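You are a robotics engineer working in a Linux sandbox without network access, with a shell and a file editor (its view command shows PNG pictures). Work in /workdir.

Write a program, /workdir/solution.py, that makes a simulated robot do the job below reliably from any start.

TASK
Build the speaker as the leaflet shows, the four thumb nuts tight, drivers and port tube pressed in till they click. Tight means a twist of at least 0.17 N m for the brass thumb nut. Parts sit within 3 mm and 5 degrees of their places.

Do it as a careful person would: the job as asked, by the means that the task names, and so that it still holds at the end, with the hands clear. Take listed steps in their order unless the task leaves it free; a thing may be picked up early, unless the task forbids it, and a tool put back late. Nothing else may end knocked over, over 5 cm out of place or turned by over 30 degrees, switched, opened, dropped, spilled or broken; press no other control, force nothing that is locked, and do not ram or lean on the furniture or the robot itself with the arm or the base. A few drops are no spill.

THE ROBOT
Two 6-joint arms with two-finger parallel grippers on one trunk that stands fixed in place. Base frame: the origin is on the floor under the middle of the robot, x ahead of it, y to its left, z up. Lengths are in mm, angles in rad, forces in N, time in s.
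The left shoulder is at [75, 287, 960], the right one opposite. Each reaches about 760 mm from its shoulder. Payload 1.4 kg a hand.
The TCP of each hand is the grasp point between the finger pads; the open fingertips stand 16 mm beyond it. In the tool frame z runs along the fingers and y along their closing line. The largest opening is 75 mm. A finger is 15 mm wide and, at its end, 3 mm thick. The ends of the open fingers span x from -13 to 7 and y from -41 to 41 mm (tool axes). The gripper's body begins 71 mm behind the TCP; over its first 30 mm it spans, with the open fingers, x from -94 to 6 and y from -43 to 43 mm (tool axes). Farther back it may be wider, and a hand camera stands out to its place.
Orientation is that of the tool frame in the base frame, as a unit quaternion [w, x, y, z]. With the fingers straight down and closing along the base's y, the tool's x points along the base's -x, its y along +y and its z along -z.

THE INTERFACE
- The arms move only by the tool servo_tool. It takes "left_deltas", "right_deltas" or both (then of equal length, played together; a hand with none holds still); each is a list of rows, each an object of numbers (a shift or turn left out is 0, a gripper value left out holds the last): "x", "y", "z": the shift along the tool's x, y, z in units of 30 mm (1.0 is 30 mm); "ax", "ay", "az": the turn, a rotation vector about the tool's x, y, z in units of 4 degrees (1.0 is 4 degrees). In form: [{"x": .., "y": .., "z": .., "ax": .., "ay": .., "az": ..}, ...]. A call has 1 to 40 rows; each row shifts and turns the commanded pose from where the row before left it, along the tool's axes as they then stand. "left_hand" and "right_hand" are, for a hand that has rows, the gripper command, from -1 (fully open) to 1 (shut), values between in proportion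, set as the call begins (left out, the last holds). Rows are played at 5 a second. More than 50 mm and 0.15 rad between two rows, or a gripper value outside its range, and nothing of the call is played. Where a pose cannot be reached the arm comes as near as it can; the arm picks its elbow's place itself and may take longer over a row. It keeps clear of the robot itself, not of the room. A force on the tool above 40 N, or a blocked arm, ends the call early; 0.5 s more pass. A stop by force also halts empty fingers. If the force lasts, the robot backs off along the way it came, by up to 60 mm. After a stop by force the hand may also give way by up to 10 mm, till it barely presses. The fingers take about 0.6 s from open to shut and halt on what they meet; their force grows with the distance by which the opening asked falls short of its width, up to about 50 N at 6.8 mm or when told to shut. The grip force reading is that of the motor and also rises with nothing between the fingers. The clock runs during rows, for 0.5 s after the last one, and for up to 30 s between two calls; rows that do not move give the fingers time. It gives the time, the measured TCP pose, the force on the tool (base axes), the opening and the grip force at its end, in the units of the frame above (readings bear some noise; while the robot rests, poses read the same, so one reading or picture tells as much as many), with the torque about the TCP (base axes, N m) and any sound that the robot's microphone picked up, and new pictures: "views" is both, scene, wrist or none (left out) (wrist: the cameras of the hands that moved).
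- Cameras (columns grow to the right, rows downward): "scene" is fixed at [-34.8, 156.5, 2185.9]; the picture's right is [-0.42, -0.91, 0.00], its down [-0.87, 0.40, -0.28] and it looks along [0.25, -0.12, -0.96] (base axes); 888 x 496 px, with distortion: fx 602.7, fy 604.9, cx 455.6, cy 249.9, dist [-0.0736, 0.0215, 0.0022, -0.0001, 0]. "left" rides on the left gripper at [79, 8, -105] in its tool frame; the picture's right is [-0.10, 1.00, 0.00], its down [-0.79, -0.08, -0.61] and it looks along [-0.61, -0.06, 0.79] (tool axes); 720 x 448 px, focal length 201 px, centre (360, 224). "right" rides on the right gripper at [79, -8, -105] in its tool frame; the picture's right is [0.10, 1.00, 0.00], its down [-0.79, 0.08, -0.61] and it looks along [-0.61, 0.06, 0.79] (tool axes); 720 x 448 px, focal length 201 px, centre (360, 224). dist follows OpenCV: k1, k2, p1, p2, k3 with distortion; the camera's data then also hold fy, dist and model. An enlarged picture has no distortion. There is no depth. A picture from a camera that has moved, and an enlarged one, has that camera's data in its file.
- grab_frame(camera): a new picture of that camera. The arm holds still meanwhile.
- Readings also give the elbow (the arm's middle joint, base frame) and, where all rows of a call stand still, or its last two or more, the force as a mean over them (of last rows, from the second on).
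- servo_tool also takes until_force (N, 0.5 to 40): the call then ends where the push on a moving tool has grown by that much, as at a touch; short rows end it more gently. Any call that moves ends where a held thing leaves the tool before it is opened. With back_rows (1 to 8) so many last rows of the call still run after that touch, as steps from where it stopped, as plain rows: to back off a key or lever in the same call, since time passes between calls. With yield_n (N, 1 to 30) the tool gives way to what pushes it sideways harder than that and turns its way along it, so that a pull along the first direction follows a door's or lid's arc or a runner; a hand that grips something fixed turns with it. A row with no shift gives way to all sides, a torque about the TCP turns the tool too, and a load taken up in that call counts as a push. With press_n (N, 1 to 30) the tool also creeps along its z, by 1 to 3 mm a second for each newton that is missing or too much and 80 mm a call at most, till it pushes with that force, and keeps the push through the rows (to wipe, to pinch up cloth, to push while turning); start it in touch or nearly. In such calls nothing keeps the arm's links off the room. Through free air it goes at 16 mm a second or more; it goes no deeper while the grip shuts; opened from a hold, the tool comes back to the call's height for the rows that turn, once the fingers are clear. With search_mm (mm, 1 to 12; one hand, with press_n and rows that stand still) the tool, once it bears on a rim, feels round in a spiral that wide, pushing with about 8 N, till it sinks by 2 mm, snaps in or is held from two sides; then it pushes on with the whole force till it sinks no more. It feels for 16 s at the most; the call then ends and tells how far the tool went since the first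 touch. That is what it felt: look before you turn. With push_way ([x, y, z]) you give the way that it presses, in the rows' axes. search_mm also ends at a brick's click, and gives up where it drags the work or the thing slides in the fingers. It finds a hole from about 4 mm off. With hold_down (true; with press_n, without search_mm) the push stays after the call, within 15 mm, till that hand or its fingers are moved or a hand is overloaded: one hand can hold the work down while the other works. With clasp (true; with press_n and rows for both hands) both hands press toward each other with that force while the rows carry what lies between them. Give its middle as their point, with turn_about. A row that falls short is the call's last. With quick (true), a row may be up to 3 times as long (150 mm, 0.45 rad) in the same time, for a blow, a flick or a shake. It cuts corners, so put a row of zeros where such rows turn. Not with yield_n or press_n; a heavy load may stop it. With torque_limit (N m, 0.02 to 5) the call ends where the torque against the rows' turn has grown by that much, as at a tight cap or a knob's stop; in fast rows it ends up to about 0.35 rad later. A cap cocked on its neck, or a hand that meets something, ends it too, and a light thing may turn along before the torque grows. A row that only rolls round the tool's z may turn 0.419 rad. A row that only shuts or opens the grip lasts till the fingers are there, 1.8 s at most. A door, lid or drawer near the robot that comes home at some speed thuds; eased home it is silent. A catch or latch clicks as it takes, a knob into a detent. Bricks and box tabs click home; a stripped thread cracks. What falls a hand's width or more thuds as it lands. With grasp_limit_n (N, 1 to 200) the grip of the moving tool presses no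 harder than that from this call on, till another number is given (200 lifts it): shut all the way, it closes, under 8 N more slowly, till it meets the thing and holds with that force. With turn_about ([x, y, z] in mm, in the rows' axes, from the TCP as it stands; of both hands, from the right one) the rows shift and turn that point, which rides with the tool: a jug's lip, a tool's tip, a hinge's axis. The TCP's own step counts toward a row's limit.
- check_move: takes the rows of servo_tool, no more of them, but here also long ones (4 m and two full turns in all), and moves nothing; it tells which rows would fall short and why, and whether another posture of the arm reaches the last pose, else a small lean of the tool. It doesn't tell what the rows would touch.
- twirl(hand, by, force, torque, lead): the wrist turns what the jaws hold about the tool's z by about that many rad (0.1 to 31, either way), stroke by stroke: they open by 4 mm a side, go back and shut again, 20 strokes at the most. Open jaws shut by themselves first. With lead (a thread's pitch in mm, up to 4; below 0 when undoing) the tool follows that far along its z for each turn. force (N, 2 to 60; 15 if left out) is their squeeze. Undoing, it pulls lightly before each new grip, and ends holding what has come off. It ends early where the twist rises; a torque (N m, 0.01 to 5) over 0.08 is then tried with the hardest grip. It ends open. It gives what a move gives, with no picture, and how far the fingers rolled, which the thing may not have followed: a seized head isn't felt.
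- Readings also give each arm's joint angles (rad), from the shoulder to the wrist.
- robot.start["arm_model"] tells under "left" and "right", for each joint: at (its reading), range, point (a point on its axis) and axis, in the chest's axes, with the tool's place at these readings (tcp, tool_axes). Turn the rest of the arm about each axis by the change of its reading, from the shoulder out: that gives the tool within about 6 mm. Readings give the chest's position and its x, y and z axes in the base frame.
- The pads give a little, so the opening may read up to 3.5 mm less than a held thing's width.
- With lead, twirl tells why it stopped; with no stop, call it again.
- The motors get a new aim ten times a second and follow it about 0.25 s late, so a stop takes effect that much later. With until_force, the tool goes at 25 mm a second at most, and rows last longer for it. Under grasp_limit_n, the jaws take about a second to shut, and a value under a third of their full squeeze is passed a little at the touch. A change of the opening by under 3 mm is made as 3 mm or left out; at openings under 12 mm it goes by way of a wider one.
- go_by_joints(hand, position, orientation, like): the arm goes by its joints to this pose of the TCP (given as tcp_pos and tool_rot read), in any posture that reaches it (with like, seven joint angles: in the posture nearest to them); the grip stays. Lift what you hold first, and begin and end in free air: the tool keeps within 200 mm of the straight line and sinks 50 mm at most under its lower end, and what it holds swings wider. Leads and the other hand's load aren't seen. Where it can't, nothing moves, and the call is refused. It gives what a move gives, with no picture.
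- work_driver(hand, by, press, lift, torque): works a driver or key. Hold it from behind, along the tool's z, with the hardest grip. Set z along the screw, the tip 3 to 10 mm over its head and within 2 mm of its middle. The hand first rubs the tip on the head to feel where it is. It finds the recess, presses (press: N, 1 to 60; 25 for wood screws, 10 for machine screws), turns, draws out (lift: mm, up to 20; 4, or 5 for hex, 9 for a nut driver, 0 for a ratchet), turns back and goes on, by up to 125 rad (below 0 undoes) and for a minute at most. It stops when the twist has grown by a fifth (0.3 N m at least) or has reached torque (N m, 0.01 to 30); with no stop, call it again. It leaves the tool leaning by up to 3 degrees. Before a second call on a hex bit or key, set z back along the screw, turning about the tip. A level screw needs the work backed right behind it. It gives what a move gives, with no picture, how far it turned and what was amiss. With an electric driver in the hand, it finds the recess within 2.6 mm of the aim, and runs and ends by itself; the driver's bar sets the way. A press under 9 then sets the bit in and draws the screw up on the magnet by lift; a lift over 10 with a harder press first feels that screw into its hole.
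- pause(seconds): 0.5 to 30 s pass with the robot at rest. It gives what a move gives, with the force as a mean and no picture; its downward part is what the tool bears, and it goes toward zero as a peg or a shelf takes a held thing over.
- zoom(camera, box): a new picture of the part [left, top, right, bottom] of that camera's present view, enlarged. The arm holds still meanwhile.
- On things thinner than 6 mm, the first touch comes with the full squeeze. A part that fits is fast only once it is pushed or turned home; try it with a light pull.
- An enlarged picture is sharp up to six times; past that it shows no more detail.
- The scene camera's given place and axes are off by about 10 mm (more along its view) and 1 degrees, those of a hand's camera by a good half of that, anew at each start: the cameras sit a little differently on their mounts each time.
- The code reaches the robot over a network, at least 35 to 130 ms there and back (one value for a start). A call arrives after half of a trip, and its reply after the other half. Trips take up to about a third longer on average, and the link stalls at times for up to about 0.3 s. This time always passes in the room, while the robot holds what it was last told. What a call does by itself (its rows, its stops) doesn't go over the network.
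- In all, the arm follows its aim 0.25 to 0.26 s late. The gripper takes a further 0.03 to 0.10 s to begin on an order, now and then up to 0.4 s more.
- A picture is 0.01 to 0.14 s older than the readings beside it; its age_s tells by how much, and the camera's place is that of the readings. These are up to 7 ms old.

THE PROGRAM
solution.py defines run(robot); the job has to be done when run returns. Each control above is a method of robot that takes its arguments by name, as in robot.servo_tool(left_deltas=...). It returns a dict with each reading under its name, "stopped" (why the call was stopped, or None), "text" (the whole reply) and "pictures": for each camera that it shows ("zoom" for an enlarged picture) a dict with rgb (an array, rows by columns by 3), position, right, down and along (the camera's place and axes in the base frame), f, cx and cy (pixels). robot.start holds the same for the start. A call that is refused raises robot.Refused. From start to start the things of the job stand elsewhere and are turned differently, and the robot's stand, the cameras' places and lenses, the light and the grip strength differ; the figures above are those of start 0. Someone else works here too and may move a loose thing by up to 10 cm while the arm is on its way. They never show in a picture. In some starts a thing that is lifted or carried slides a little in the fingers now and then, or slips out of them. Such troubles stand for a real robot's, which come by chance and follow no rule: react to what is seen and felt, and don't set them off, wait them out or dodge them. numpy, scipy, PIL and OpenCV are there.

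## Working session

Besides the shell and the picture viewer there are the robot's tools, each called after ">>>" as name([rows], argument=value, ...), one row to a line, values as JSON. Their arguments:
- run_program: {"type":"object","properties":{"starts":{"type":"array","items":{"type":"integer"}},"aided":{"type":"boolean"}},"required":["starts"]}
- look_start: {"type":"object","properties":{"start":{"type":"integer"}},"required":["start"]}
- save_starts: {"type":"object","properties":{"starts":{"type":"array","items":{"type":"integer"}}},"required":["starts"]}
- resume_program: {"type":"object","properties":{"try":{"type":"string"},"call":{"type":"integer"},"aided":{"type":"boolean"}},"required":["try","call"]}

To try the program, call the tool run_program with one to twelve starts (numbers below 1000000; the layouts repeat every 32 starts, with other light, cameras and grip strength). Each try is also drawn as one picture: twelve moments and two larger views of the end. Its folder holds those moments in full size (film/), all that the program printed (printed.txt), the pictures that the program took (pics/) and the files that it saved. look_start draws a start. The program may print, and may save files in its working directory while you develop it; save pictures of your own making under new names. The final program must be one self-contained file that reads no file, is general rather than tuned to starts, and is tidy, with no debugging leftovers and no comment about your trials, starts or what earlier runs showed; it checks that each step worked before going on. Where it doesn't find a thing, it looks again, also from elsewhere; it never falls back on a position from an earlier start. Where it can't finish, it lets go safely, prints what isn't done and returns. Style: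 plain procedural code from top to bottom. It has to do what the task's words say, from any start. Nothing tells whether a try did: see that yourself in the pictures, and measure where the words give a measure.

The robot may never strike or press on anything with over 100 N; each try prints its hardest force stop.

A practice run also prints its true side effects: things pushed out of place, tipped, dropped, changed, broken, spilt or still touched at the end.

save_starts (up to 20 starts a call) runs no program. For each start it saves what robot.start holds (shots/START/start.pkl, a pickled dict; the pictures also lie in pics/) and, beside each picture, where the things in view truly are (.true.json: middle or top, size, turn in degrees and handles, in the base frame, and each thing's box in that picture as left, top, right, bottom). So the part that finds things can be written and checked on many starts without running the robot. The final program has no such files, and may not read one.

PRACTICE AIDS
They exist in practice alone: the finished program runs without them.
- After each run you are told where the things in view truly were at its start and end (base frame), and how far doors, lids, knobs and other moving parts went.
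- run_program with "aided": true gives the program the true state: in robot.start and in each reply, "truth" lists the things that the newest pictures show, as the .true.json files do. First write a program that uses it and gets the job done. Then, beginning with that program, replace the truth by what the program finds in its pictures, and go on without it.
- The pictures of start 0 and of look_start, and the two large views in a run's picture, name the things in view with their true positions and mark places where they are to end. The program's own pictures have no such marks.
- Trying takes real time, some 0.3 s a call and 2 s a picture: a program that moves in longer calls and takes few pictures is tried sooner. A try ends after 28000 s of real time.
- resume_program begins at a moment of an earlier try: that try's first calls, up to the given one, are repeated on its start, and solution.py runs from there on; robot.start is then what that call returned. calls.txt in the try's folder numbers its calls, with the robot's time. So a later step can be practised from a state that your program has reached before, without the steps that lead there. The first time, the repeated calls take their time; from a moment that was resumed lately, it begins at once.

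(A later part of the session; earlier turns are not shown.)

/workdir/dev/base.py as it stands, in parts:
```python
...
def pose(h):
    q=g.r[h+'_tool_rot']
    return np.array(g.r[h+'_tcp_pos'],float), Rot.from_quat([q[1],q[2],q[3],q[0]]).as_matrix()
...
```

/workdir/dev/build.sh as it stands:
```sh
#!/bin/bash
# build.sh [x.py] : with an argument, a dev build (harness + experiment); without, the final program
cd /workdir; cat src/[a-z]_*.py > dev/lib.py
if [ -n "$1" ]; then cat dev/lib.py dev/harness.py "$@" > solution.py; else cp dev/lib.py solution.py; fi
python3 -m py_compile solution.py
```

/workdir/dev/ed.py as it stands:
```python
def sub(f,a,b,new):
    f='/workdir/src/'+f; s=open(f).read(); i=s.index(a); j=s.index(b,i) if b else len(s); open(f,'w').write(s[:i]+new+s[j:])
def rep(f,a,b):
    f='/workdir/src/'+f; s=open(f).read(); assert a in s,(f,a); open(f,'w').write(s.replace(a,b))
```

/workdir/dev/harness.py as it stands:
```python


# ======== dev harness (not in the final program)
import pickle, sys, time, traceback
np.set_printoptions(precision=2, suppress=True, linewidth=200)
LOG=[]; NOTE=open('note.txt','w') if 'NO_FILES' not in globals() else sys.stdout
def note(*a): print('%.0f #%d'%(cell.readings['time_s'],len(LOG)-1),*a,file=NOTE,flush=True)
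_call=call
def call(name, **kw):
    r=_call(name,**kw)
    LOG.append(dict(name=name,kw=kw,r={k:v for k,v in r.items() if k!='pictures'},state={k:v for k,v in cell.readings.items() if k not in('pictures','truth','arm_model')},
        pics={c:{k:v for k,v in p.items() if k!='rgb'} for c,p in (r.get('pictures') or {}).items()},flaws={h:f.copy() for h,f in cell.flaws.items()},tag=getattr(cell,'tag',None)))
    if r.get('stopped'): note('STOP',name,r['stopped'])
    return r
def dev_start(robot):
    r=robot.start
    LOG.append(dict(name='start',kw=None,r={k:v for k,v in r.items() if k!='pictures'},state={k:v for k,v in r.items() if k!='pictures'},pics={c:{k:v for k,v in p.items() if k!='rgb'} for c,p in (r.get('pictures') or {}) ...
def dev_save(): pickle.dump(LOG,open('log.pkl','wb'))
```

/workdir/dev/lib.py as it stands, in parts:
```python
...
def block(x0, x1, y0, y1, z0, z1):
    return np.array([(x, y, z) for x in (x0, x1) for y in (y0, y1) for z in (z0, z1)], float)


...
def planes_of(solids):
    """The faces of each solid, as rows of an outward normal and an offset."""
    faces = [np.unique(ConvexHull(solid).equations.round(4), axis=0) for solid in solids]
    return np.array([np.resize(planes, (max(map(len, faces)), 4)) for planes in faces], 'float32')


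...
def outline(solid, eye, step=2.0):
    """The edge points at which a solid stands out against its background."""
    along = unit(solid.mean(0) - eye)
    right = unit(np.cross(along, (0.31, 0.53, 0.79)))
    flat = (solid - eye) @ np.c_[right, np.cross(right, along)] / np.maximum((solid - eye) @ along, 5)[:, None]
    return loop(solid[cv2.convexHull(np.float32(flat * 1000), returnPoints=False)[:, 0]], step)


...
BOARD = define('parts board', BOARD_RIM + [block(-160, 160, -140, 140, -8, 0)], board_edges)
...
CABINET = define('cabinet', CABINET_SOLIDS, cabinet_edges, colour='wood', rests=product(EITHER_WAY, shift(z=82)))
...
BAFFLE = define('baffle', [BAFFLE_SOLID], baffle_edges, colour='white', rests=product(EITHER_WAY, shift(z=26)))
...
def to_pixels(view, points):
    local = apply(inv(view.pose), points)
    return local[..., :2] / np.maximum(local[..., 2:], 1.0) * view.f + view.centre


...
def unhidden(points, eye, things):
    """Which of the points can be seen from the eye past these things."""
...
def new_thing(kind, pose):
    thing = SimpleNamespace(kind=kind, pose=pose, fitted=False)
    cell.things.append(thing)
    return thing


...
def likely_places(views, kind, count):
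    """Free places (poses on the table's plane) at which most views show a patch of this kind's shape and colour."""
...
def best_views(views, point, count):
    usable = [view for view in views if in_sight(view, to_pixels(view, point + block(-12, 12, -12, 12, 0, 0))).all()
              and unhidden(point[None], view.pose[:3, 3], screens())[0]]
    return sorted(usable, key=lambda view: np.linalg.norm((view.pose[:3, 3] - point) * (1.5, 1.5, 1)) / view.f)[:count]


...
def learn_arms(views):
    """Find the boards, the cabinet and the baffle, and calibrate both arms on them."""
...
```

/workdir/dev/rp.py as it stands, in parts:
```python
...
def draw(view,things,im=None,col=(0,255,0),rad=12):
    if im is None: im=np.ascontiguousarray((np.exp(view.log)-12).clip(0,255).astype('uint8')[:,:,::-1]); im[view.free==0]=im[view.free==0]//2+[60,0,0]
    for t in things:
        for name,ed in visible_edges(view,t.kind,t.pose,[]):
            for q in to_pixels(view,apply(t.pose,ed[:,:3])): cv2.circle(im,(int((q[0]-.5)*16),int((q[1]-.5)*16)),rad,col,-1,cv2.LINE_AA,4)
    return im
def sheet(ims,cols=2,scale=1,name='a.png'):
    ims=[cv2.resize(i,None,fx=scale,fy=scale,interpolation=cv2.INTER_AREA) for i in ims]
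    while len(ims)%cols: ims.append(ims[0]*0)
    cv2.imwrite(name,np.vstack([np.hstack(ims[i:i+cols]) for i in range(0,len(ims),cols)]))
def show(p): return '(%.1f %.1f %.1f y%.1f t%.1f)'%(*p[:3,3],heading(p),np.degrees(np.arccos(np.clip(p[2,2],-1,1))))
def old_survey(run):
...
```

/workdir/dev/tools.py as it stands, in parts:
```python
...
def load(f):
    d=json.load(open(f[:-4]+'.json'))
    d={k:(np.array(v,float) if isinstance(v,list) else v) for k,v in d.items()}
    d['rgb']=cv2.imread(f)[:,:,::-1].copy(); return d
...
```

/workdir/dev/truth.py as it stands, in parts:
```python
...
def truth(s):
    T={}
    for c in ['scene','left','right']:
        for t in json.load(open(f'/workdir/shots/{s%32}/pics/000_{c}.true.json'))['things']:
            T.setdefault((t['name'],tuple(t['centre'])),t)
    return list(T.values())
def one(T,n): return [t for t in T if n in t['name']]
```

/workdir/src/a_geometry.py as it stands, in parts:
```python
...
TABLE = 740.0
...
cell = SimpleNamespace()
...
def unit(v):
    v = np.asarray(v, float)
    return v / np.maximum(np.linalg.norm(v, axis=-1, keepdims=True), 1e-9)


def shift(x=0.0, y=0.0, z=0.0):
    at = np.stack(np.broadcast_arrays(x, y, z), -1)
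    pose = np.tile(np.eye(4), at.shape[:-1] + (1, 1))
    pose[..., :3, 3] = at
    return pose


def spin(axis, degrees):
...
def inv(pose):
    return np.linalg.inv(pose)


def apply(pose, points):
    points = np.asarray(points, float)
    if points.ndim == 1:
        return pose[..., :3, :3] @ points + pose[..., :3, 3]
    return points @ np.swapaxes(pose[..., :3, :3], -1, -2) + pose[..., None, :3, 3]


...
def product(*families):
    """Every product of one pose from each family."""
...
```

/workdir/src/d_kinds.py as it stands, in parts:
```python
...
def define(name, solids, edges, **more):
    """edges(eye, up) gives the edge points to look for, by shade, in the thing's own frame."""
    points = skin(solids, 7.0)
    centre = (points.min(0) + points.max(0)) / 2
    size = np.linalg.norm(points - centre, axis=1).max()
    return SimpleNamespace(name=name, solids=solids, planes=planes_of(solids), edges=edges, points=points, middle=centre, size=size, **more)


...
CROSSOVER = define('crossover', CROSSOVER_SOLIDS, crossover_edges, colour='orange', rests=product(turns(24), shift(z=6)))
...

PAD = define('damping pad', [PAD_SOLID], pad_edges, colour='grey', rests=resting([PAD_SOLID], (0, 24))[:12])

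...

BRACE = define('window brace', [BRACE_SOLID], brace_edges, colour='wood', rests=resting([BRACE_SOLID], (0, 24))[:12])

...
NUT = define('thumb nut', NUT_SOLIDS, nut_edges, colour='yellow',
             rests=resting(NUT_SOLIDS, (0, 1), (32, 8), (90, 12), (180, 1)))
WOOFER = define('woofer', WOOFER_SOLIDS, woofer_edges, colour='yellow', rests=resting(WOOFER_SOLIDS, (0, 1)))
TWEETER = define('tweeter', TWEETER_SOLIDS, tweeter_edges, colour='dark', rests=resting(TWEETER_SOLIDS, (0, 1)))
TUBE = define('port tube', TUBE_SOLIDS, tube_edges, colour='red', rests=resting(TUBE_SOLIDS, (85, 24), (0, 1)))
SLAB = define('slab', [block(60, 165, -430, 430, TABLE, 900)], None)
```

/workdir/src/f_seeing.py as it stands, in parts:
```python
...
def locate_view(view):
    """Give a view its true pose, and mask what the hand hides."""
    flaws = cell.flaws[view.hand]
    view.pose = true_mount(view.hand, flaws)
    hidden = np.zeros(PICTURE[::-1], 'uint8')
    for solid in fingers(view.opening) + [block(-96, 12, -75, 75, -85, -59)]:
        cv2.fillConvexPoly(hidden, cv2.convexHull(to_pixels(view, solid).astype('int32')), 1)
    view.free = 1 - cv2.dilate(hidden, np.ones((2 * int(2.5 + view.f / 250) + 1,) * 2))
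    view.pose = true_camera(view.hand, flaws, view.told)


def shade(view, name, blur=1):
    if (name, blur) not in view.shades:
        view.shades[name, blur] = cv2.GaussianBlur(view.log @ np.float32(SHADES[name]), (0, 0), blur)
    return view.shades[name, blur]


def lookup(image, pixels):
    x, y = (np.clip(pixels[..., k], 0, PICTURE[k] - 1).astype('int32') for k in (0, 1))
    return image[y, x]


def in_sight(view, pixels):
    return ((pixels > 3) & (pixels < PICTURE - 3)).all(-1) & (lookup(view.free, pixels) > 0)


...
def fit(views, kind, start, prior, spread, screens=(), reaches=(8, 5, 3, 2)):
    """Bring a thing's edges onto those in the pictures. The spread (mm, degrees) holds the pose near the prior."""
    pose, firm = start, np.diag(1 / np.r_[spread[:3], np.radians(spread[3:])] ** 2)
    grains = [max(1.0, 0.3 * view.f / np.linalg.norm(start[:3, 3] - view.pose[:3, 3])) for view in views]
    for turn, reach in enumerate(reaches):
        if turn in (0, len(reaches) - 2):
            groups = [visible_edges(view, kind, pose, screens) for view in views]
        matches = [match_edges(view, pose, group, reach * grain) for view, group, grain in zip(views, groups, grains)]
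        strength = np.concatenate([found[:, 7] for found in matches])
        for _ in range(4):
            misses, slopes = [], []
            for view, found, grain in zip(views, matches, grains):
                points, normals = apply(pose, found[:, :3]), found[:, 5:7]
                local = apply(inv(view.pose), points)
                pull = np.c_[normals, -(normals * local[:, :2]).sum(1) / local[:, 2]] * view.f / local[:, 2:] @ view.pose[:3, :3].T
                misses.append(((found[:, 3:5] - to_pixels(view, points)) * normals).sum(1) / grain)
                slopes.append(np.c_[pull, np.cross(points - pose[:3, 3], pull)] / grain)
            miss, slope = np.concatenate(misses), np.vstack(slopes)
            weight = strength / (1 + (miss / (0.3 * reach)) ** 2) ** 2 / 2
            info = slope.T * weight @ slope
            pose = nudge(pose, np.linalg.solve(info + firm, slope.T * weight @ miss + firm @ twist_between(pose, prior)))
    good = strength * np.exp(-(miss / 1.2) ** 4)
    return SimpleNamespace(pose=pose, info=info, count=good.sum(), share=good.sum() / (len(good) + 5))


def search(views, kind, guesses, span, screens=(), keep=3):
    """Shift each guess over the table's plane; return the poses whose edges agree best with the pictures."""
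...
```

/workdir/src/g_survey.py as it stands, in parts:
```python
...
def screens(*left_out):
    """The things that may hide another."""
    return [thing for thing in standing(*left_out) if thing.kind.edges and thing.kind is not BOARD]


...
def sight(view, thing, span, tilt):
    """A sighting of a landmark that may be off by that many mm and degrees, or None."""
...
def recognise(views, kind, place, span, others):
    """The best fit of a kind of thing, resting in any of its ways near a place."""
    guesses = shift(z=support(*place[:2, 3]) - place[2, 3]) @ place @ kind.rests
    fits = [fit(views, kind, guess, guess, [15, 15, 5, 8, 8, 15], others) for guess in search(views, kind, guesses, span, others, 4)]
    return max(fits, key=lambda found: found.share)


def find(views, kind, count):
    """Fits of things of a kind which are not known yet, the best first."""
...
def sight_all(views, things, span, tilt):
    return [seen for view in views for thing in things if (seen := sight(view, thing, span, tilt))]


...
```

```bash
cd /workdir && cat src/g_survey.py
```

```text
# ---------------------------------------------------------------- finding things

# Viewpoints of the right hand (x, y, z, yaw, tilt); the left hand's are their mirror images.
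VIEWPOINTS = [(300, -230, 1005, 0, 8), (330, -60, 990, -20, 5), (440, -130, 975, 85, 12), (490, -200, 945, 0, 15),
              (430, -260, 965, -75, 8), (400, -350, 965, 25, 15)]
FINGERTIPS = np.array([6.0, 0.0, 16.0])


def snap(hand, box=(0, 0, *PICTURE)):
    picture = call('zoom', camera=hand, box=[float(side) for side in box])['pictures']['zoom']
    return make_view(hand, picture, width(hand))


def new_thing(kind, pose):
    thing = SimpleNamespace(kind=kind, pose=pose, fitted=False)
    cell.things.append(thing)
    return thing


def screens(*left_out):
    """The things that may hide another."""
    return [thing for thing in standing(*left_out) if thing.kind.edges and thing.kind is not BOARD]


def find_fingertips(view):
    """Where the middle between the fingertips lies in the camera's frame."""
    view = SimpleNamespace(**{**vars(view), 'pose': cell.mounts[view.hand], 'free': np.ones_like(view.free)})
    tips = define('fingertips', [block(-9, 0, -9, 9, 90, 99)], lambda eye, up: [('dark', fingertip_edges(view.opening))])
    guesses = search([view], tips, [shift(*view.pose[:3, 2] * depth) for depth in range(-24, 25, 4)], 14)
    best = max((fit([view], tips, guess, guess, [9, 9, 9, 0.05, 0.05, 0.6]) for guess in guesses), key=lambda found: found.count)
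    return apply(inv(view.pose) @ best.pose, FINGERTIPS), best.share


def weigh(info):
    """The matrix that turns a sighting's pose error into standard deviations."""
    floor = np.diag(np.r_[0.5, 0.5, 0.5, 0.0015, 0.0015, 0.0015] ** 2)
    values, vectors = np.linalg.eigh(info @ np.linalg.inv(np.eye(6) + floor @ info))
    return np.sqrt(np.maximum(values, 0))[:, None] * vectors.T


def sighting(view, thing, found):
    return SimpleNamespace(view=view, thing=thing, seen=inv(view.pose) @ found.pose, axes=view.pose[:3, :3], weights=weigh(found.info))


def calibrate(sightings, views):
    """Find the arms' flaws, and the landmarks' places on the table, that explain all sightings."""
    marks = [thing for thing in cell.things if any(s.thing is thing for s in sightings)]
    which = np.array([[thing is s.thing for thing in marks].index(True) for s in sightings])
    hands = np.array([s.view.hand for s in sightings])
    told, seen, weights = (np.array(values) for values in zip(*[(s.view.told, s.seen, s.weights) for s in sightings]))
    places = np.array([thing.pose for thing in marks])

    def unpack(x):
        flaws = dict(zip(HANDS, FLAWS_USUAL + FLAWS_SPREAD * x[:42].reshape(2, 21)))
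        dx, dy, turn = x[42:].reshape(-1, 3).T
        return flaws, shift(dx, dy) @ places @ spin('z', turn)

    def misses(x):
        flaws, poses = unpack(x)
        cameras, tips = told.copy(), []
        for hand in set(hands):
            cameras[hands == hand] = true_camera(hand, flaws[hand], told[hands == hand])
            tips.append((apply(inv(true_mount(hand, flaws[hand])), FINGERTIPS) - cell.fingertips[hand]) / 0.2)
        errors = (weights @ twist_between(poses[which], cameras @ seen)[..., None])[..., 0]
        errors /= (1 + (errors ** 2).sum(1, keepdims=True) / 20) ** 0.35
        return np.r_[errors.ravel(), np.ravel(tips), x[:42]]

    start = np.r_[((np.array([cell.flaws[hand] for hand in HANDS]) - FLAWS_USUAL) / FLAWS_SPREAD).ravel(), np.zeros(3 * len(marks))]
    cell.flaws, poses = unpack(least_squares(misses, start, max_nfev=25, ftol=1e-4).x)
    for thing, pose in zip(marks, poses):
        thing.pose = pose
    for view in views:
        locate_view(view)


def sight(view, thing, span, tilt):
    """A sighting of a landmark that may be off by that many mm and degrees, or None."""
    others = screens(thing)
    guesses = search([view], thing.kind, thing.pose @ spin('z', np.array([-1, 0, 1]) * tilt), span, others, 2)
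    reaches = (span / 3, span / 5, 8, 5, 3, 2) if span > 24 else (5, 3, 2)
    fits = [fit([view], thing.kind, guess, guess, [span] * 3 + [tilt] * 3, others, reaches) for guess in guesses]
    best = max(fits, key=lambda found: found.count)
    return sighting(view, thing, best) if best.count > 50 and best.share > 0.4 else None


def table_grid(z, step=4):
    return np.stack(np.broadcast_arrays(*np.mgrid[170:800:step, -680:680:step], z), -1).astype(float)


def guess_board(view):
    """Where the board on the camera's own side lies, going by the front part of its green surface."""
    grid = table_grid(BOARD_TOP)
    pixels = to_pixels(view, grid)
    usable = in_sight(view, pixels) & (grid[..., 1] * FEET[view.hand][1, 3] > 0)
    green = lookup(shade(view, 'green'), pixels)
    patch = np.float32(usable & (green > np.percentile(green[usable], 95) - 0.17))
    cover = cv2.blur(patch, (67, 20), borderType=cv2.BORDER_CONSTANT)
    score = cover - np.pad(cover, ((20, 0), (0, 0)))[:-20]
    return shift(*grid[np.unravel_index(score.argmax(), score.shape)] + (114, 0, 0))


def support(x, y):
    """The height of the surface under a place."""
    on_board = any((np.abs(apply(inv(board.pose), (x, y, 0))[:2]) < (160, 140)).all() for board in cell.boards)
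    return BOARD_TOP if on_board else TABLE


def likely_places(views, kind, count):
    """Free places (poses on the table's plane) at which most views show a patch of this kind's shape and colour."""
    shape = apply(kind.rests[0], kind.points)
    grid = table_grid(TABLE + shape[:, 2].max())
    left, right = (board.pose[:3, 3] for board in cell.boards)
    within = ((grid[..., :2] > (cell.table_front, right[1] - 250)) & (grid[..., :2] < (right[0] + 280, left[1] + 250))).all(-1)
    plans = []
    for view in views:
        pixels = to_pixels(view, grid)
        plan = np.ma.masked_array(lookup(shade(view, kind.colour), pixels), ~(in_sight(view, pixels) & within))
        plans.append(plan - np.ma.median(plan))
    plan = np.float32(np.ma.median(np.ma.stack(plans), 0).filled(0))
    half = int(kind.size / 4) + 6
    headings = np.arange(0, 180, 7.5) if kind.size > 100 else np.zeros(1)
    scores = []
    for turn in headings:
        outer = apply(spin('z', turn), shape) if kind.size > 100 else ring(0.5 * kind.size + 3, 0)
        inner = cv2.fillConvexPoly(np.zeros((2 * half + 1,) * 2, 'float32'), cv2.convexHull(np.int32(outer[:, 1::-1] / 4 + half + 0.5)), 1)
        around = cv2.dilate(inner, np.ones((11, 11))) - cv2.dilate(inner, np.ones((3, 3)))
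        scores.append(cv2.filter2D(plan, -1, inner / inner.sum() - around / around.sum(), borderType=cv2.BORDER_CONSTANT))
    score, turn = np.max(scores, 0), headings[np.argmax(scores, 0)]
    taken = height_map(standing(), 4)[tuple((grid[..., :2] - MAP_CORNER).astype(int).transpose(2, 0, 1))] > BOARD_TOP + 5
    peaks = (score == ndimage.maximum_filter(score, half)) & within & ~taken
    order = np.argsort(-score[peaks])[:count]
    return shift(*grid[peaks][order].T) @ spin('z', turn[peaks][order])


def best_views(views, point, count):
    usable = [view for view in views if in_sight(view, to_pixels(view, point + block(-12, 12, -12, 12, 0, 0))).all()
              and unhidden(point[None], view.pose[:3, 3], screens())[0]]
    return sorted(usable, key=lambda view: np.linalg.norm((view.pose[:3, 3] - point) * (1.5, 1.5, 1)) / view.f)[:count]


def recognise(views, kind, place, span, others):
    """The best fit of a kind of thing, resting in any of its ways near a place."""
    guesses = shift(z=support(*place[:2, 3]) - place[2, 3]) @ place @ kind.rests
    fits = [fit(views, kind, guess, guess, [15, 15, 5, 8, 8, 15], others) for guess in search(views, kind, guesses, span, others, 4)]
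    return max(fits, key=lambda found: found.share)


def find(views, kind, count):
    """Fits of things of a kind which are not known yet, the best first."""
    fits = []
    for place in likely_places(views, kind, count + 2):
        near = best_views(views, place[:3, 3], 3)
        if near:
            fits.append(recognise(near, kind, place, min(0.4 * kind.size + 4, 24), screens()))
    kept = []
    for found in sorted(fits, key=lambda found: -found.share):
        if all(gap(found.pose, other.pose)[0] > kind.size for other in kept):
            kept.append(found)
    return kept


def sight_all(views, things, span, tilt):
    return [seen for view in views for thing in things if (seen := sight(view, thing, span, tilt))]


def learn_arms(views):
    """Find the boards, the cabinet and the baffle, and calibrate both arms on them."""
    own = {hand: [view for view in views if view.hand == hand] for hand in HANDS}
    cell.boards = [new_thing(BOARD, guess_board(own[hand][0])) for hand in HANDS]
    sightings = []
    for number, pair in enumerate(zip(*own.values())):
        for view, board in zip(pair, cell.boards):
            sightings += sight_all([view], [board], 36 if number else 60, 3 if number else 6)
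        calibrate(sightings, views)
    for hand, board in zip(HANDS, cell.boards[::-1]):
        sightings += sight_all(own[hand][:2], [board], 60, 3)
    calibrate(sightings, views)
    cell.table_front = min(board.pose[0, 3] for board in cell.boards) - 205
    for kind in (CABINET, BAFFLE):
        new_thing(kind, level(find(views, kind, 1)[0].pose, kind.rests[0][2, 3] + (TABLE if kind is CABINET else BOARD_TOP)))
    for span in (20, 8):
        sightings = sight_all(views, cell.things[-4:], span, 1)
        calibrate(sightings, views)
    return sightings
```

```bash
cd /workdir && cat dev/truth.py dev/x1.py; python3 -c "
import json
d=json.load(open('shots/0/pics/000_scene.true.json')) if __import__('os').path.exists('shots/0/pics/000_scene.true.json') else None
print(d if d is None else json.dumps(d)[:3000])"; ls shots/0 shots/0/* runs/012_start0
```

```text
import json,numpy as np
def truth(s):
    T={}
    for c in ['scene','left','right']:
        for t in json.load(open(f'/workdir/shots/{s%32}/pics/000_{c}.true.json'))['things']:
            T.setdefault((t['name'],tuple(t['centre'])),t)
    return list(T.values())
def one(T,n): return [t for t in T if n in t['name']]
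SURVEY=[(300,-200,1005,0,8),(390,-340,965,25,22),(440,-130,975,85,15),(510,-190,935,0,15),(430,-260,965,-75,10),(330,-40,985,-20,5),(310,-330,935,20,-3)]
def run(robot):
    cell.robot=robot; cell.readings=dict(robot.start); cell.flaws={h:FLAWS_USUAL.copy() for h in HANDS}; cell.things=[]; cell.held=None; cell.active=None
    dev_start(robot)
    try:
        cell.active='right'
        for h in HANDS:
            s=-1 if h=='left' else 1
            for i,(x,y,z,yaw,tilt) in enumerate(SURVEY):
                g=stance(x,s*y,z,s*yaw,tilt)
                travel(h,g)
                if i==0:
                    call('zoom',camera=h,box=[270,160,450,272])
                    servo(h,still(3),0)
                    call('zoom',camera=h,box=[270,160,450,272])
                call('zoom',camera=h,box=[0,0,720,448])
                note(h,i,leeway(h,g),gap(tool(h),g),joints_for(h,g))
        travel('right',tool_for('right',PARKED['right'])); note(gap(tool('right'),tool_for('right',PARKED['right'])))
    finally: dev_save()
{"time_s": 0.0, "things": [{"name": "speaker cabinet", "centre": [454.0, 78.0, 794.0], "size": [296.0, 110.0, 109.0], "yaw": -23.0, "tilt": 0, "foot_top_z": [740.0, 849.0], "box": [379, 162, 428, 283]}, {"name": "crossover", "centre": [404.0, 330.0, 770.0], "size": [54.0, 52.0, 28.0], "yaw": -93.0, "tilt": 0, "foot_top_z": [756.0, 784.0], "box": [305, 273, 332, 300]}, {"name": "window brace", "centre": [410.0, 450.0, 782.0], "size": [84.0, 9.0, 68.0], "yaw": -93.0, "tilt": 0, "foot_top_z": [748.0, 816.0], "box": [248, 291, 290, 313]}, {"name": "damping pad", "centre": [304.0, 425.0, 768.0], "size": [30.0, 54.0, 40.0], "yaw": -1.0, "tilt": 0, "foot_top_z": [748.0, 788.0], "box": [282, 329, 309, 350]}, {"name": "damping pad", "centre": [333.0, 296.0, 768.0], "size":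 [30.0, 54.0, 40.0], "yaw": -48.0, "tilt": 0, "foot_top_z": [748.0, 788.0], "box": [328, 295, 355, 317]}, {"name": "speaker baffle", "centre": [524.0, 359.0, 768.0], "size": [280.0, 110.0, 12.0], "yaw": -93.0, "tilt": 0, "foot_top_z": [762.0, 774.0], "box": [230, 208, 350, 288]}, {"name": "woofer", "centre": [582.0, -135.0, 768.0], "size": [58.0, 58.0, 41.0], "yaw": 2.0, "tilt": 0, "foot_top_z": [748.0, 789.0], "box": [449, 138, 471, 161]}, {"name": "woofer", "centre": [354.0, -269.0, 768.0], "size": [58.0, 58.0, 41.0], "yaw": -169.0, "tilt": 0, "foot_top_z": [748.0, 789.0], "box": [535, 193, 558, 215]}, {"name": "tweeter", "centre": [392.0, -106.0, 761.0], "size": [42.0, 42.0, 27.0], "yaw": -171.0, "tilt": 0, "foot_top_z": [748.0, 775.0], "box": [473, 210, 490, 227]}, {"name": "port tube", "centre": [560.0, -326.0, 765.0], "size": [38.0, 38.0, 54.0], "yaw": 170.0, "tilt": 84, "foot_top_z": [743.0, 787.0], "box": [519, 119, 538, 144]}, {"name": "brass thumb nut", "centre": [493.0, -85.0, 755.0], "size": [24.0, 24.0, 15.0], "yaw": 40.0, "tilt": 0, "foot_top_z": [748.0, 763.0], "box": [452, 185, 462, 194]}, {"name": "brass thumb nut", "centre": [510.0, -184.0, 755.0], "size": [24.0, 24.0, 15.0], "yaw": 102.0, "tilt": 0, "foot_top_z": [748.0, 763.0], "box": [484, 164, 494, 174]}, {"name": "brass thumb nut", "centre": [384.0, -332.0, 755.0], "size": [24.0, 24.0, 15.0], "yaw": -133.0, "tilt": 0, "foot_top_z": [748.0, 763.0], "box": [557, 183, 567, 193]}, {"name": "brass thumb nut", "centre": [445.0, -208.0, 755.0], "size": [24.0, 24.0, 15.0], "yaw": -19.0, "tilt": 0, "foot_top_z": [748.0, 763.0], "box": [503, 181, 513, 192]}, {"name": "driver parts board", "centre": [445.0, -212.0, 746.0], "size": [280.0, 320.0, 12.0], "yaw": -90.0, "tilt": 0, "foot_top_z": [740.0, 752.0], "box":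 [435, 117, 586, 265]}, {"name": "cabinet parts board", "centre": [436.0, 363.0, 753.0], "size": [280.0, 320.0, 26.0], "yaw": -93.0, "tilt": 0, "foot_top_z": [740.0, 766.0], "box": [231, 205, 366, 364]}]}
shots/0/start.pkl

runs/012_start0:
calls.txt
film
film.png
log.pkl
note.txt
pics
printed.txt
solution.py

shots/0:
pics
start.pkl

shots/0/pics:
000_left.json
000_left.png
000_left.true.json
000_right.json
000_right.png
000_right.true.json
000_scene.json
000_scene.png
000_scene.true.json
```

View /workdir/start0/pics/000_scene.png

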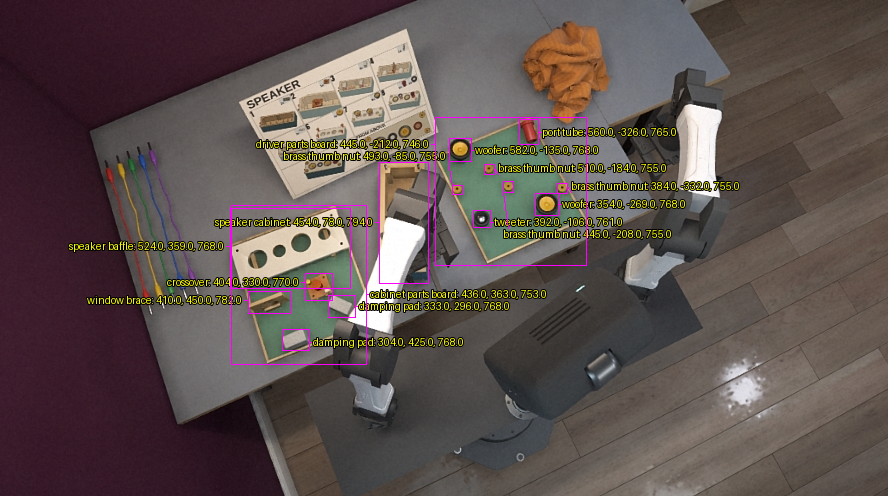

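```bash
cd /workdir/dev && ./build.sh && cat t.py | head -60; cat > t.py <<'E'
from rp import *
for r in ('012_start0','012_start21','012_start24'):
    views=old_survey(r); learn_arms(views)
    pickle.dump((views,cell.flaws,cell.mounts,cell.fingertips,[(t.kind.name,t.pose) for t in cell.things],cell.table_front),open(f'/tmp/{r}.pkl','wb'))
    if r=='012_start0': sheet([draw(v,cell.things) for v in views[:6]],2,1)
E
time python3 t.py
```

```text
from rp import *
views=old_survey('012_start24'); S=learn_arms(views)
for hh in (297,):
  LF=define('leaflet',[block(0,2,-210,210,0,hh)],lambda eye,up:[('white',outline(block(0,2,-210,210,0,hh),eye,6))])
  G=product(shift(740,np.array([-150,-50,50]),740),spin('z',[-8,-4,0,4,8]),spin('y',[15,22,30,37]))
  vs=[views[i] for i in (2,3,8,9,10)]
  F=[fit(vs,LF,g,g,[30,30,5,3,8,8],screens(),(20,12,8,5,3,2)) for g in search(vs,LF,G,60,screens(),4)]
  f=max(F,key=lambda f:f.count); print(show(f.pose),f.share)
t=new_thing(LF,f.pose)
sheet([draw(views[i],[t],rad=14) for i in (2,3,8,10)],2,1)
real	0m23.919s
user	0m32.249s
sys	0m0.511s
```

View /workdir/dev/a.png

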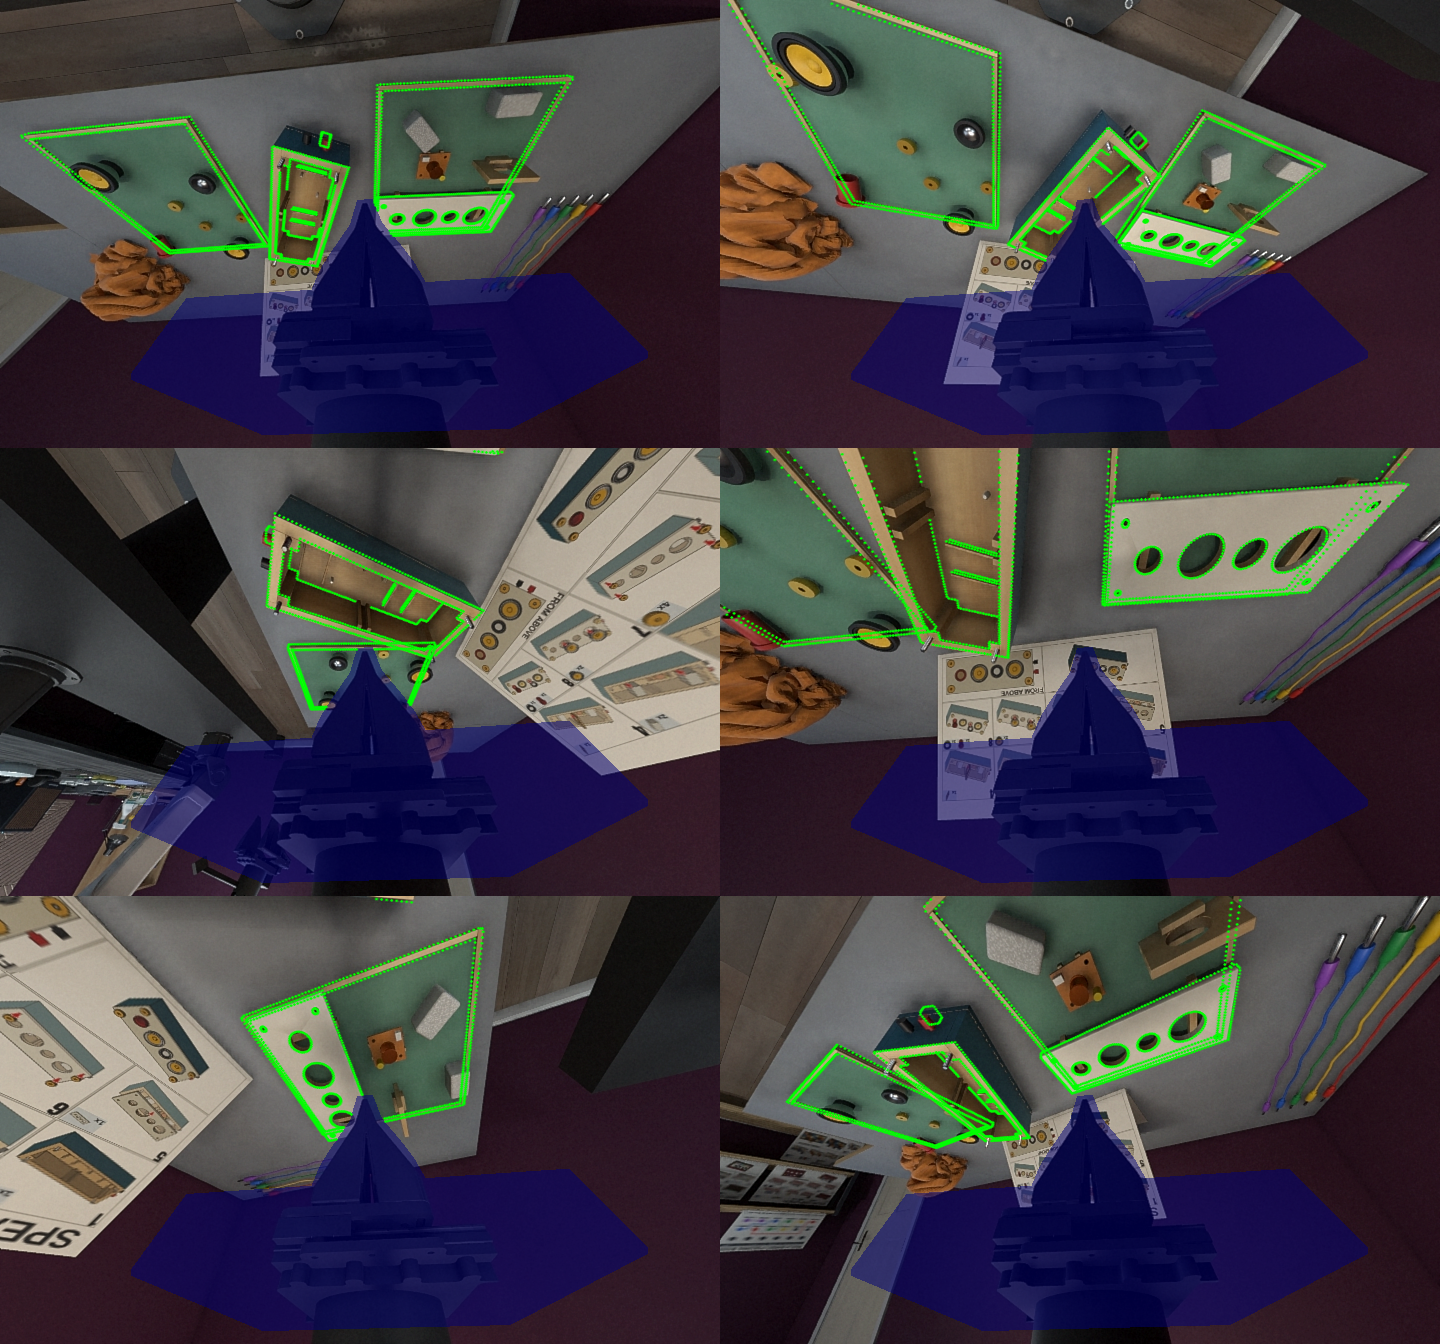

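```bash
cd /workdir/dev && cat > t.py <<'E'
from rp import *
from truth import *
def load(r):
    views,cell.flaws,cell.mounts,cell.fingertips,T,cell.table_front=pickle.load(open(f'/tmp/{r}.pkl','rb'))
    K={k.name:k for k in (BOARD,CABINET,BAFFLE)}; cell.things=[]; cell.held=None
    for n,p in T: new_thing(K[n],p)
    cell.boards=cell.things[:2]; return views
if __name__=='__main__':
  ims=[]
  for r in ('012_start0','012_start21','012_start24'):
    views=load(r); T=truth(int(r[9:]))
    for n,c in (('brace',3),('pad',1),('tweeter',2)):
      p=np.array(one(T,n)[0]['centre'])
      for v in best_views(views,p,c):
        q=to_pixels(v,p); s=v.f/np.linalg.norm(v.pose[:3,3]-p)*(75 if n=='brace' else 50)
        im=draw(v,[]); M=np.array([[120/s,0,120-q[0]*120/s],[0,120/s,120-q[1]*120/s]]); ims.append(cv2.warpAffine(im,M,(240,240),flags=cv2.INTER_CUBIC))
  sheet(ims,6)
E
python3 t.py; sed -n '/^def load/,/return views/p' t.py >> rp.py
```

```text
(no output)
```

View /workdir/dev/a.png

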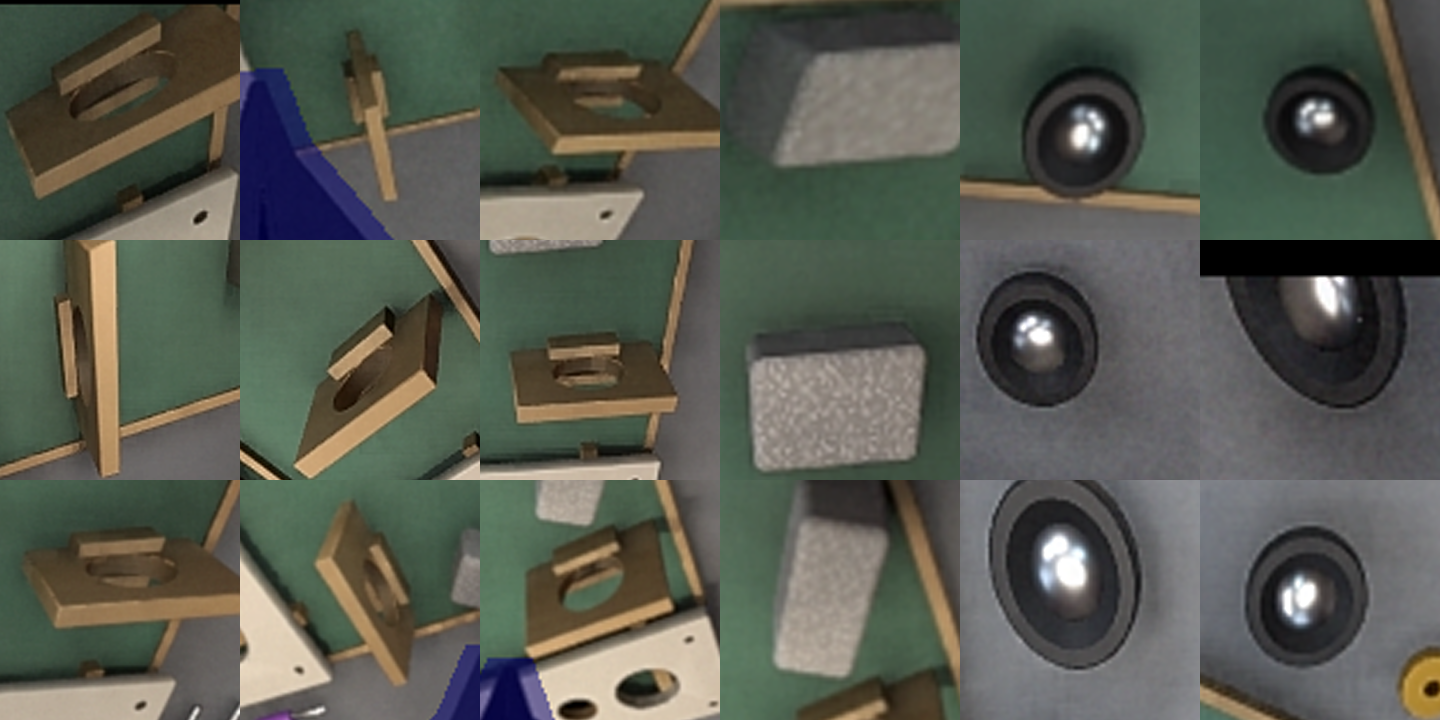

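```bash
cd /workdir/dev && cat > t.py <<'E'
from rp import *
from truth import *
A={}
for s in range(32):
    T=truth(s); b=one(T,'cabinet parts')[0]; B=shift(*b['centre'])@spin('z',b['yaw']+90)
    for n in ('brace','baffle','pad','crossover'):
        for t in one(T,n): A.setdefault(n,[]).append([*apply(inv(B),t['centre'])[:2],t['centre'][2],(t['yaw']-b['yaw']+180)%360-180,t['tilt']])
for n,a in A.items(): a=np.array(a); print(n,len(a),a.min(0),a.max(0))
print(np.array(A['brace'])[:,:2].T.round()); print(np.array(A['brace'])[:,3].round());print(np.array(A['baffle'])[:,3].round())
E
python3 t.py
```

```text
brace 32 [-31.12  84.12 782.     0.     0.  ] [-29.  86. 782.   0.   0.]
baffle 32 [ 87.09  -0.93 768.     0.     0.  ] [ 88.27   1.   768.     0.     0.  ]
pad 64 [-135.06 -118.    768.   -180.      0.  ] [-95.04 106.85 768.   176.     0.  ]
crossover 32 [ -93. -164.  761. -177.    0.] [-11.35  -4.09 770.   170.    14.  ]
[[-31. -31. -30. -30. -30. -30. -31. -30. -30. -31. -31. -29. -30. -30. -30. -31. -30. -29. -31. -30. -30. -30. -31. -31. -30. -30. -30. -29. -29. -30. -30. -31.]
 [ 86.  85.  85.  85.  84.  85.  85.  84.  84.  86.  86.  85.  86.  85.  84.  85.  85.  86.  86.  85.  85.  85.  85.  85.  85.  85.  86.  85.  85.  84.  85.  85.]]
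[0. 0. 0. 0. 0. 0. 0. 0. 0. 0. 0. 0. 0. 0. 0. 0. 0. 0. 0. 0. 0. 0. 0. 0. 0. 0. 0. 0. 0. 0. 0. 0.]
[0. 0. 0. 0. 0. 0. 0. 0. 0. 0. 0. 0. 0. 0. 0. 0. 0. 0. 0. 0. 0. 0. 0. 0. 0. 0. 0. 0. 0. 0. 0. 0.]
```

```bash
cd /workdir/dev && cat > t.py <<'E'
from ed import *
rep('f_seeing.py','block(-96, 12, -75, 75, -85, -59)','block(-96, 10, -52, 52, -85, -59)')
rep('f_seeing.py','len(good) + 5','len(good) + 12')
rep('d_kinds.py',"pad_edges, colour='grey'","pad_edges, colour='light'")
rep('d_kinds.py',"""SLAB = define('slab', [block(60, 165, -430, 430, TABLE, 900)], None)
""","""
# What stands round the job: the robot's chest, and the leaflet, whose origin is in the middle of its foot.
CHEST = define('chest', [block(60, 165, -430, 430, TABLE, 900)], None)
SHEET = apply(spin('y', 27), block(0, 2, -210, 210, 0, 297))
LEAFLET = define('leaflet', [block(x, 150, -212, 212, 0, 2 * x + 20) for x in range(0, 130, 10)], lambda eye, up: [('white', outline(SHEET, eye, 6.0))])
LEAFLET.planes = planes_of([SHEET])
""")
rep('d_kinds.py',"BRACE = define(","BRACE_HOLDER = shift(-30, 85) @ spin('z', 90)\nBRACE = define(")
rep('g_survey.py',"""        plan = np.ma.masked_array(lookup(shade(view, kind.colour), pixels), ~(in_sight(view, pixels) & within))
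        plans.append(plan - np.ma.median(plan))
    plan = np.float32(np.ma.median(np.ma.stack(plans), 0).filled(0))
""","""        steep = unit(view.pose[:3, 3] - grid)[..., 2] > 0.55
        plan = np.ma.masked_array(lookup(shade(view, kind.colour), pixels), ~(in_sight(view, pixels) & within & steep))
        plans.append(plan - np.ma.median(plan))
    plan = np.maximum(np.float32(np.ma.median(np.ma.stack(plans), 0).filled(0)), -0.25)
""")
rep('g_survey.py','count + 2):','count + 4):')
sub('g_survey.py','def sight_all','def learn_arms','''def sight_all(views, things, span, tilt):
    return [seen for view in views for thing in things if (seen := sight(view, thing, span, tilt))]


def find_leaflet(views):
    """The leaflet stands behind the boards."""
    behind = np.mean([board.pose[0, 3] for board in cell.boards]) + 205
    near = best_views(views, np.array([behind + 20, 50, TABLE + 40]), 5)
    guesses = product(shift(behind, np.arange(-200, 301, 100), TABLE), spin('z', [-8, -4, 0, 4, 8]))
    fits = [fit(near, LEAFLET, guess, guess, [40, 40, 3, 1, 1, 8], screens(), (20, 12, 8, 5, 3, 2))
            for guess in search(near, LEAFLET, guesses, 60, screens(), 4)]
    return max(fits, key=lambda found: found.count)


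''')
E
python3 t.py; ./build.sh; cat > t.py <<'E'
from rp import *
from truth import *
import time
for r in ('012_start0','012_start21','012_start24'):
    views=load(r); T=truth(int(r[9:])); t0=time.time()
    f=find_leaflet(views); print(r,'leaflet',show(f.pose),'%.2f'%f.share); new_thing(LEAFLET,f.pose)
    f=recognise(best_views(views,(cell.boards[0].pose@BRACE_HOLDER)[:3,3],3),BRACE,cell.boards[0].pose@BRACE_HOLDER,15,screens()); print(' brace',show(inv(cell.boards[0].pose)@f.pose),'%.2f'%f.share); new_thing(BRACE,f.pose)
    for k,n,c in ((WOOFER,'woofer',2),(TUBE,'tube',1),(CROSSOVER,'crossover',1),(PAD,'pad',2),(TWEETER,'tweeter',1),(NUT,'nut',4)):
        F=find(views,k,c); P=np.array([t['centre'] for t in one(T,n)])
        print(' ',n,' '.join('%.2f(%d)'%(f.share,np.linalg.norm((P-apply(f.pose,k.middle))[:,:2],axis=1).min()) for f in F[:c+2]))
        for f in F[:c]: new_thing(k,f.pose)
    print(time.time()-t0)
E
python3 t.py
```

```text
012_start0 leaflet (657.4 103.9 743.2 y2.8 t0.9) 0.83
 brace (-30.7 83.9 34.2 y89.9 t1.0) 0.77
  woofer 0.81(2) 0.74(4) 0.37(303) 0.32(265)
  tube 0.78(2) 0.45(163) 0.44(672)
  crossover 0.81(7) 0.42(813) 0.41(792)
  pad 0.73(6) 0.71(7) 0.30(414) 0.27(201)
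  tweeter 0.81(3) 0.47(566) 0.21(550)
  nut 0.91(2) 0.90(2) 0.89(2) 0.87(3) 0.50(276) 0.38(316)
8.258311748504639
012_start21 leaflet (605.7 -128.7 743.2 y-10.4 t2.9) 0.80
 brace (-30.5 84.9 32.3 y90.2 t0.6) 0.74
  woofer 0.85(20) 0.72(19) 0.50(222) 0.32(94)
  tube 0.80(17) 0.36(736) 0.36(819)
  crossover 0.78(6) 0.48(761) 0.30(595)
  pad 0.77(10) 0.64(4) 0.44(185) 0.36(210)
  tweeter 0.41(538) 0.37(421) 0.32(470)
  nut 0.91(11) 0.89(23) 0.89(12) 0.85(10) 0.55(191) 0.54(184)
8.326133251190186
012_start24 leaflet (721.6 -43.0 743.0 y-1.7 t0.1) 0.85
 brace (-31.4 85.5 34.0 y-90.1 t0.9) 0.78
  woofer 0.82(7) 0.73(5) 0.34(660) 0.26(380)
  tube 0.80(7) 0.46(818) 0.45(587)
  crossover 0.82(9) 0.41(217) 0.33(711)
  pad 0.76(10) 0.69(7) 0.48(261) 0.26(300)
  tweeter 0.81(6) 0.57(398) 0.35(380)
  nut 0.87(7) 0.87(6) 0.84(7) 0.74(7) 0.44(628) 0.41(739)
7.343932151794434
```

```bash
cd /workdir/dev && cat > t.py <<'E'
from rp import *
from truth import *
A=[];B=[]
for s in range(32):
    T=truth(s); b=one(T,'driver parts')[0]; Bp=shift(*b['centre'])@spin('z',b['yaw']+90)
    for n in ('woofer','tweeter','tube','nut'):
        for t in one(T,n): A.append(apply(inv(Bp),t['centre'])[:2])
A=np.array(A); print(A.min(0),A.max(0))
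views=load('012_start21'); T=truth(21); print(one(T,'tweeter'))
print(likely_places(views,TWEETER,10)[:,:2,3].T)
p=np.array(one(T,'tweeter')[0]['centre']); 
for v in views: print(v.hand,unit(v.pose[:3,3]-p)[2].round(2),in_sight(v,to_pixels(v,p)),unhidden(p[None],v.pose[:3,3],screens())[0],end=' | ')
E
python3 t.py
```

```text
Traceback (most recent call last):
  File "/workdir/dev/t.py", line 5, in <module>
    T=truth(s); b=one(T,'driver parts')[0]; Bp=shift(*b['centre'])@spin('z',b['yaw']+90)
                  ~~~~~~~~~~~~~~~~~~~~~^^^
IndexError: list index out of range
```

```bash
cd /workdir/dev && sed -i "s/T=truth(s); b=one(T,'driver parts')\[0\]/T=truth(s)\n    if not one(T,'driver parts'): print(s); continue\n    b=one(T,'driver parts')[0]/" t.py && python3 t.py
```

```text
7
17
[-181. -150.] [200.76 236.47]
[{'name': 'tweeter', 'centre': [512.0, -216.0, 753.0], 'size': [42.0, 42.0, 27.0], 'yaw': -57.0, 'tilt': 0, 'foot_top_z': [740.0, 767.0], 'box': [558, 294, 585, 319]}]
[[ 190.  190.  194.  194.  306.  194.  498.  498.  566.  518.]
 [ 132.   68.  388.  304. -480.  248. -356. -228. -628. -648.]]
left 0.55 True False | left 0.68 True True | left 0.57 False False | left 0.55 True False | left 0.61 False False | left 0.41 True False | right 0.74 False True | right 0.72 True True | right 0.95 True True | right 0.92 True True | right 0.94 True True | right 0.68 True True | 
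```

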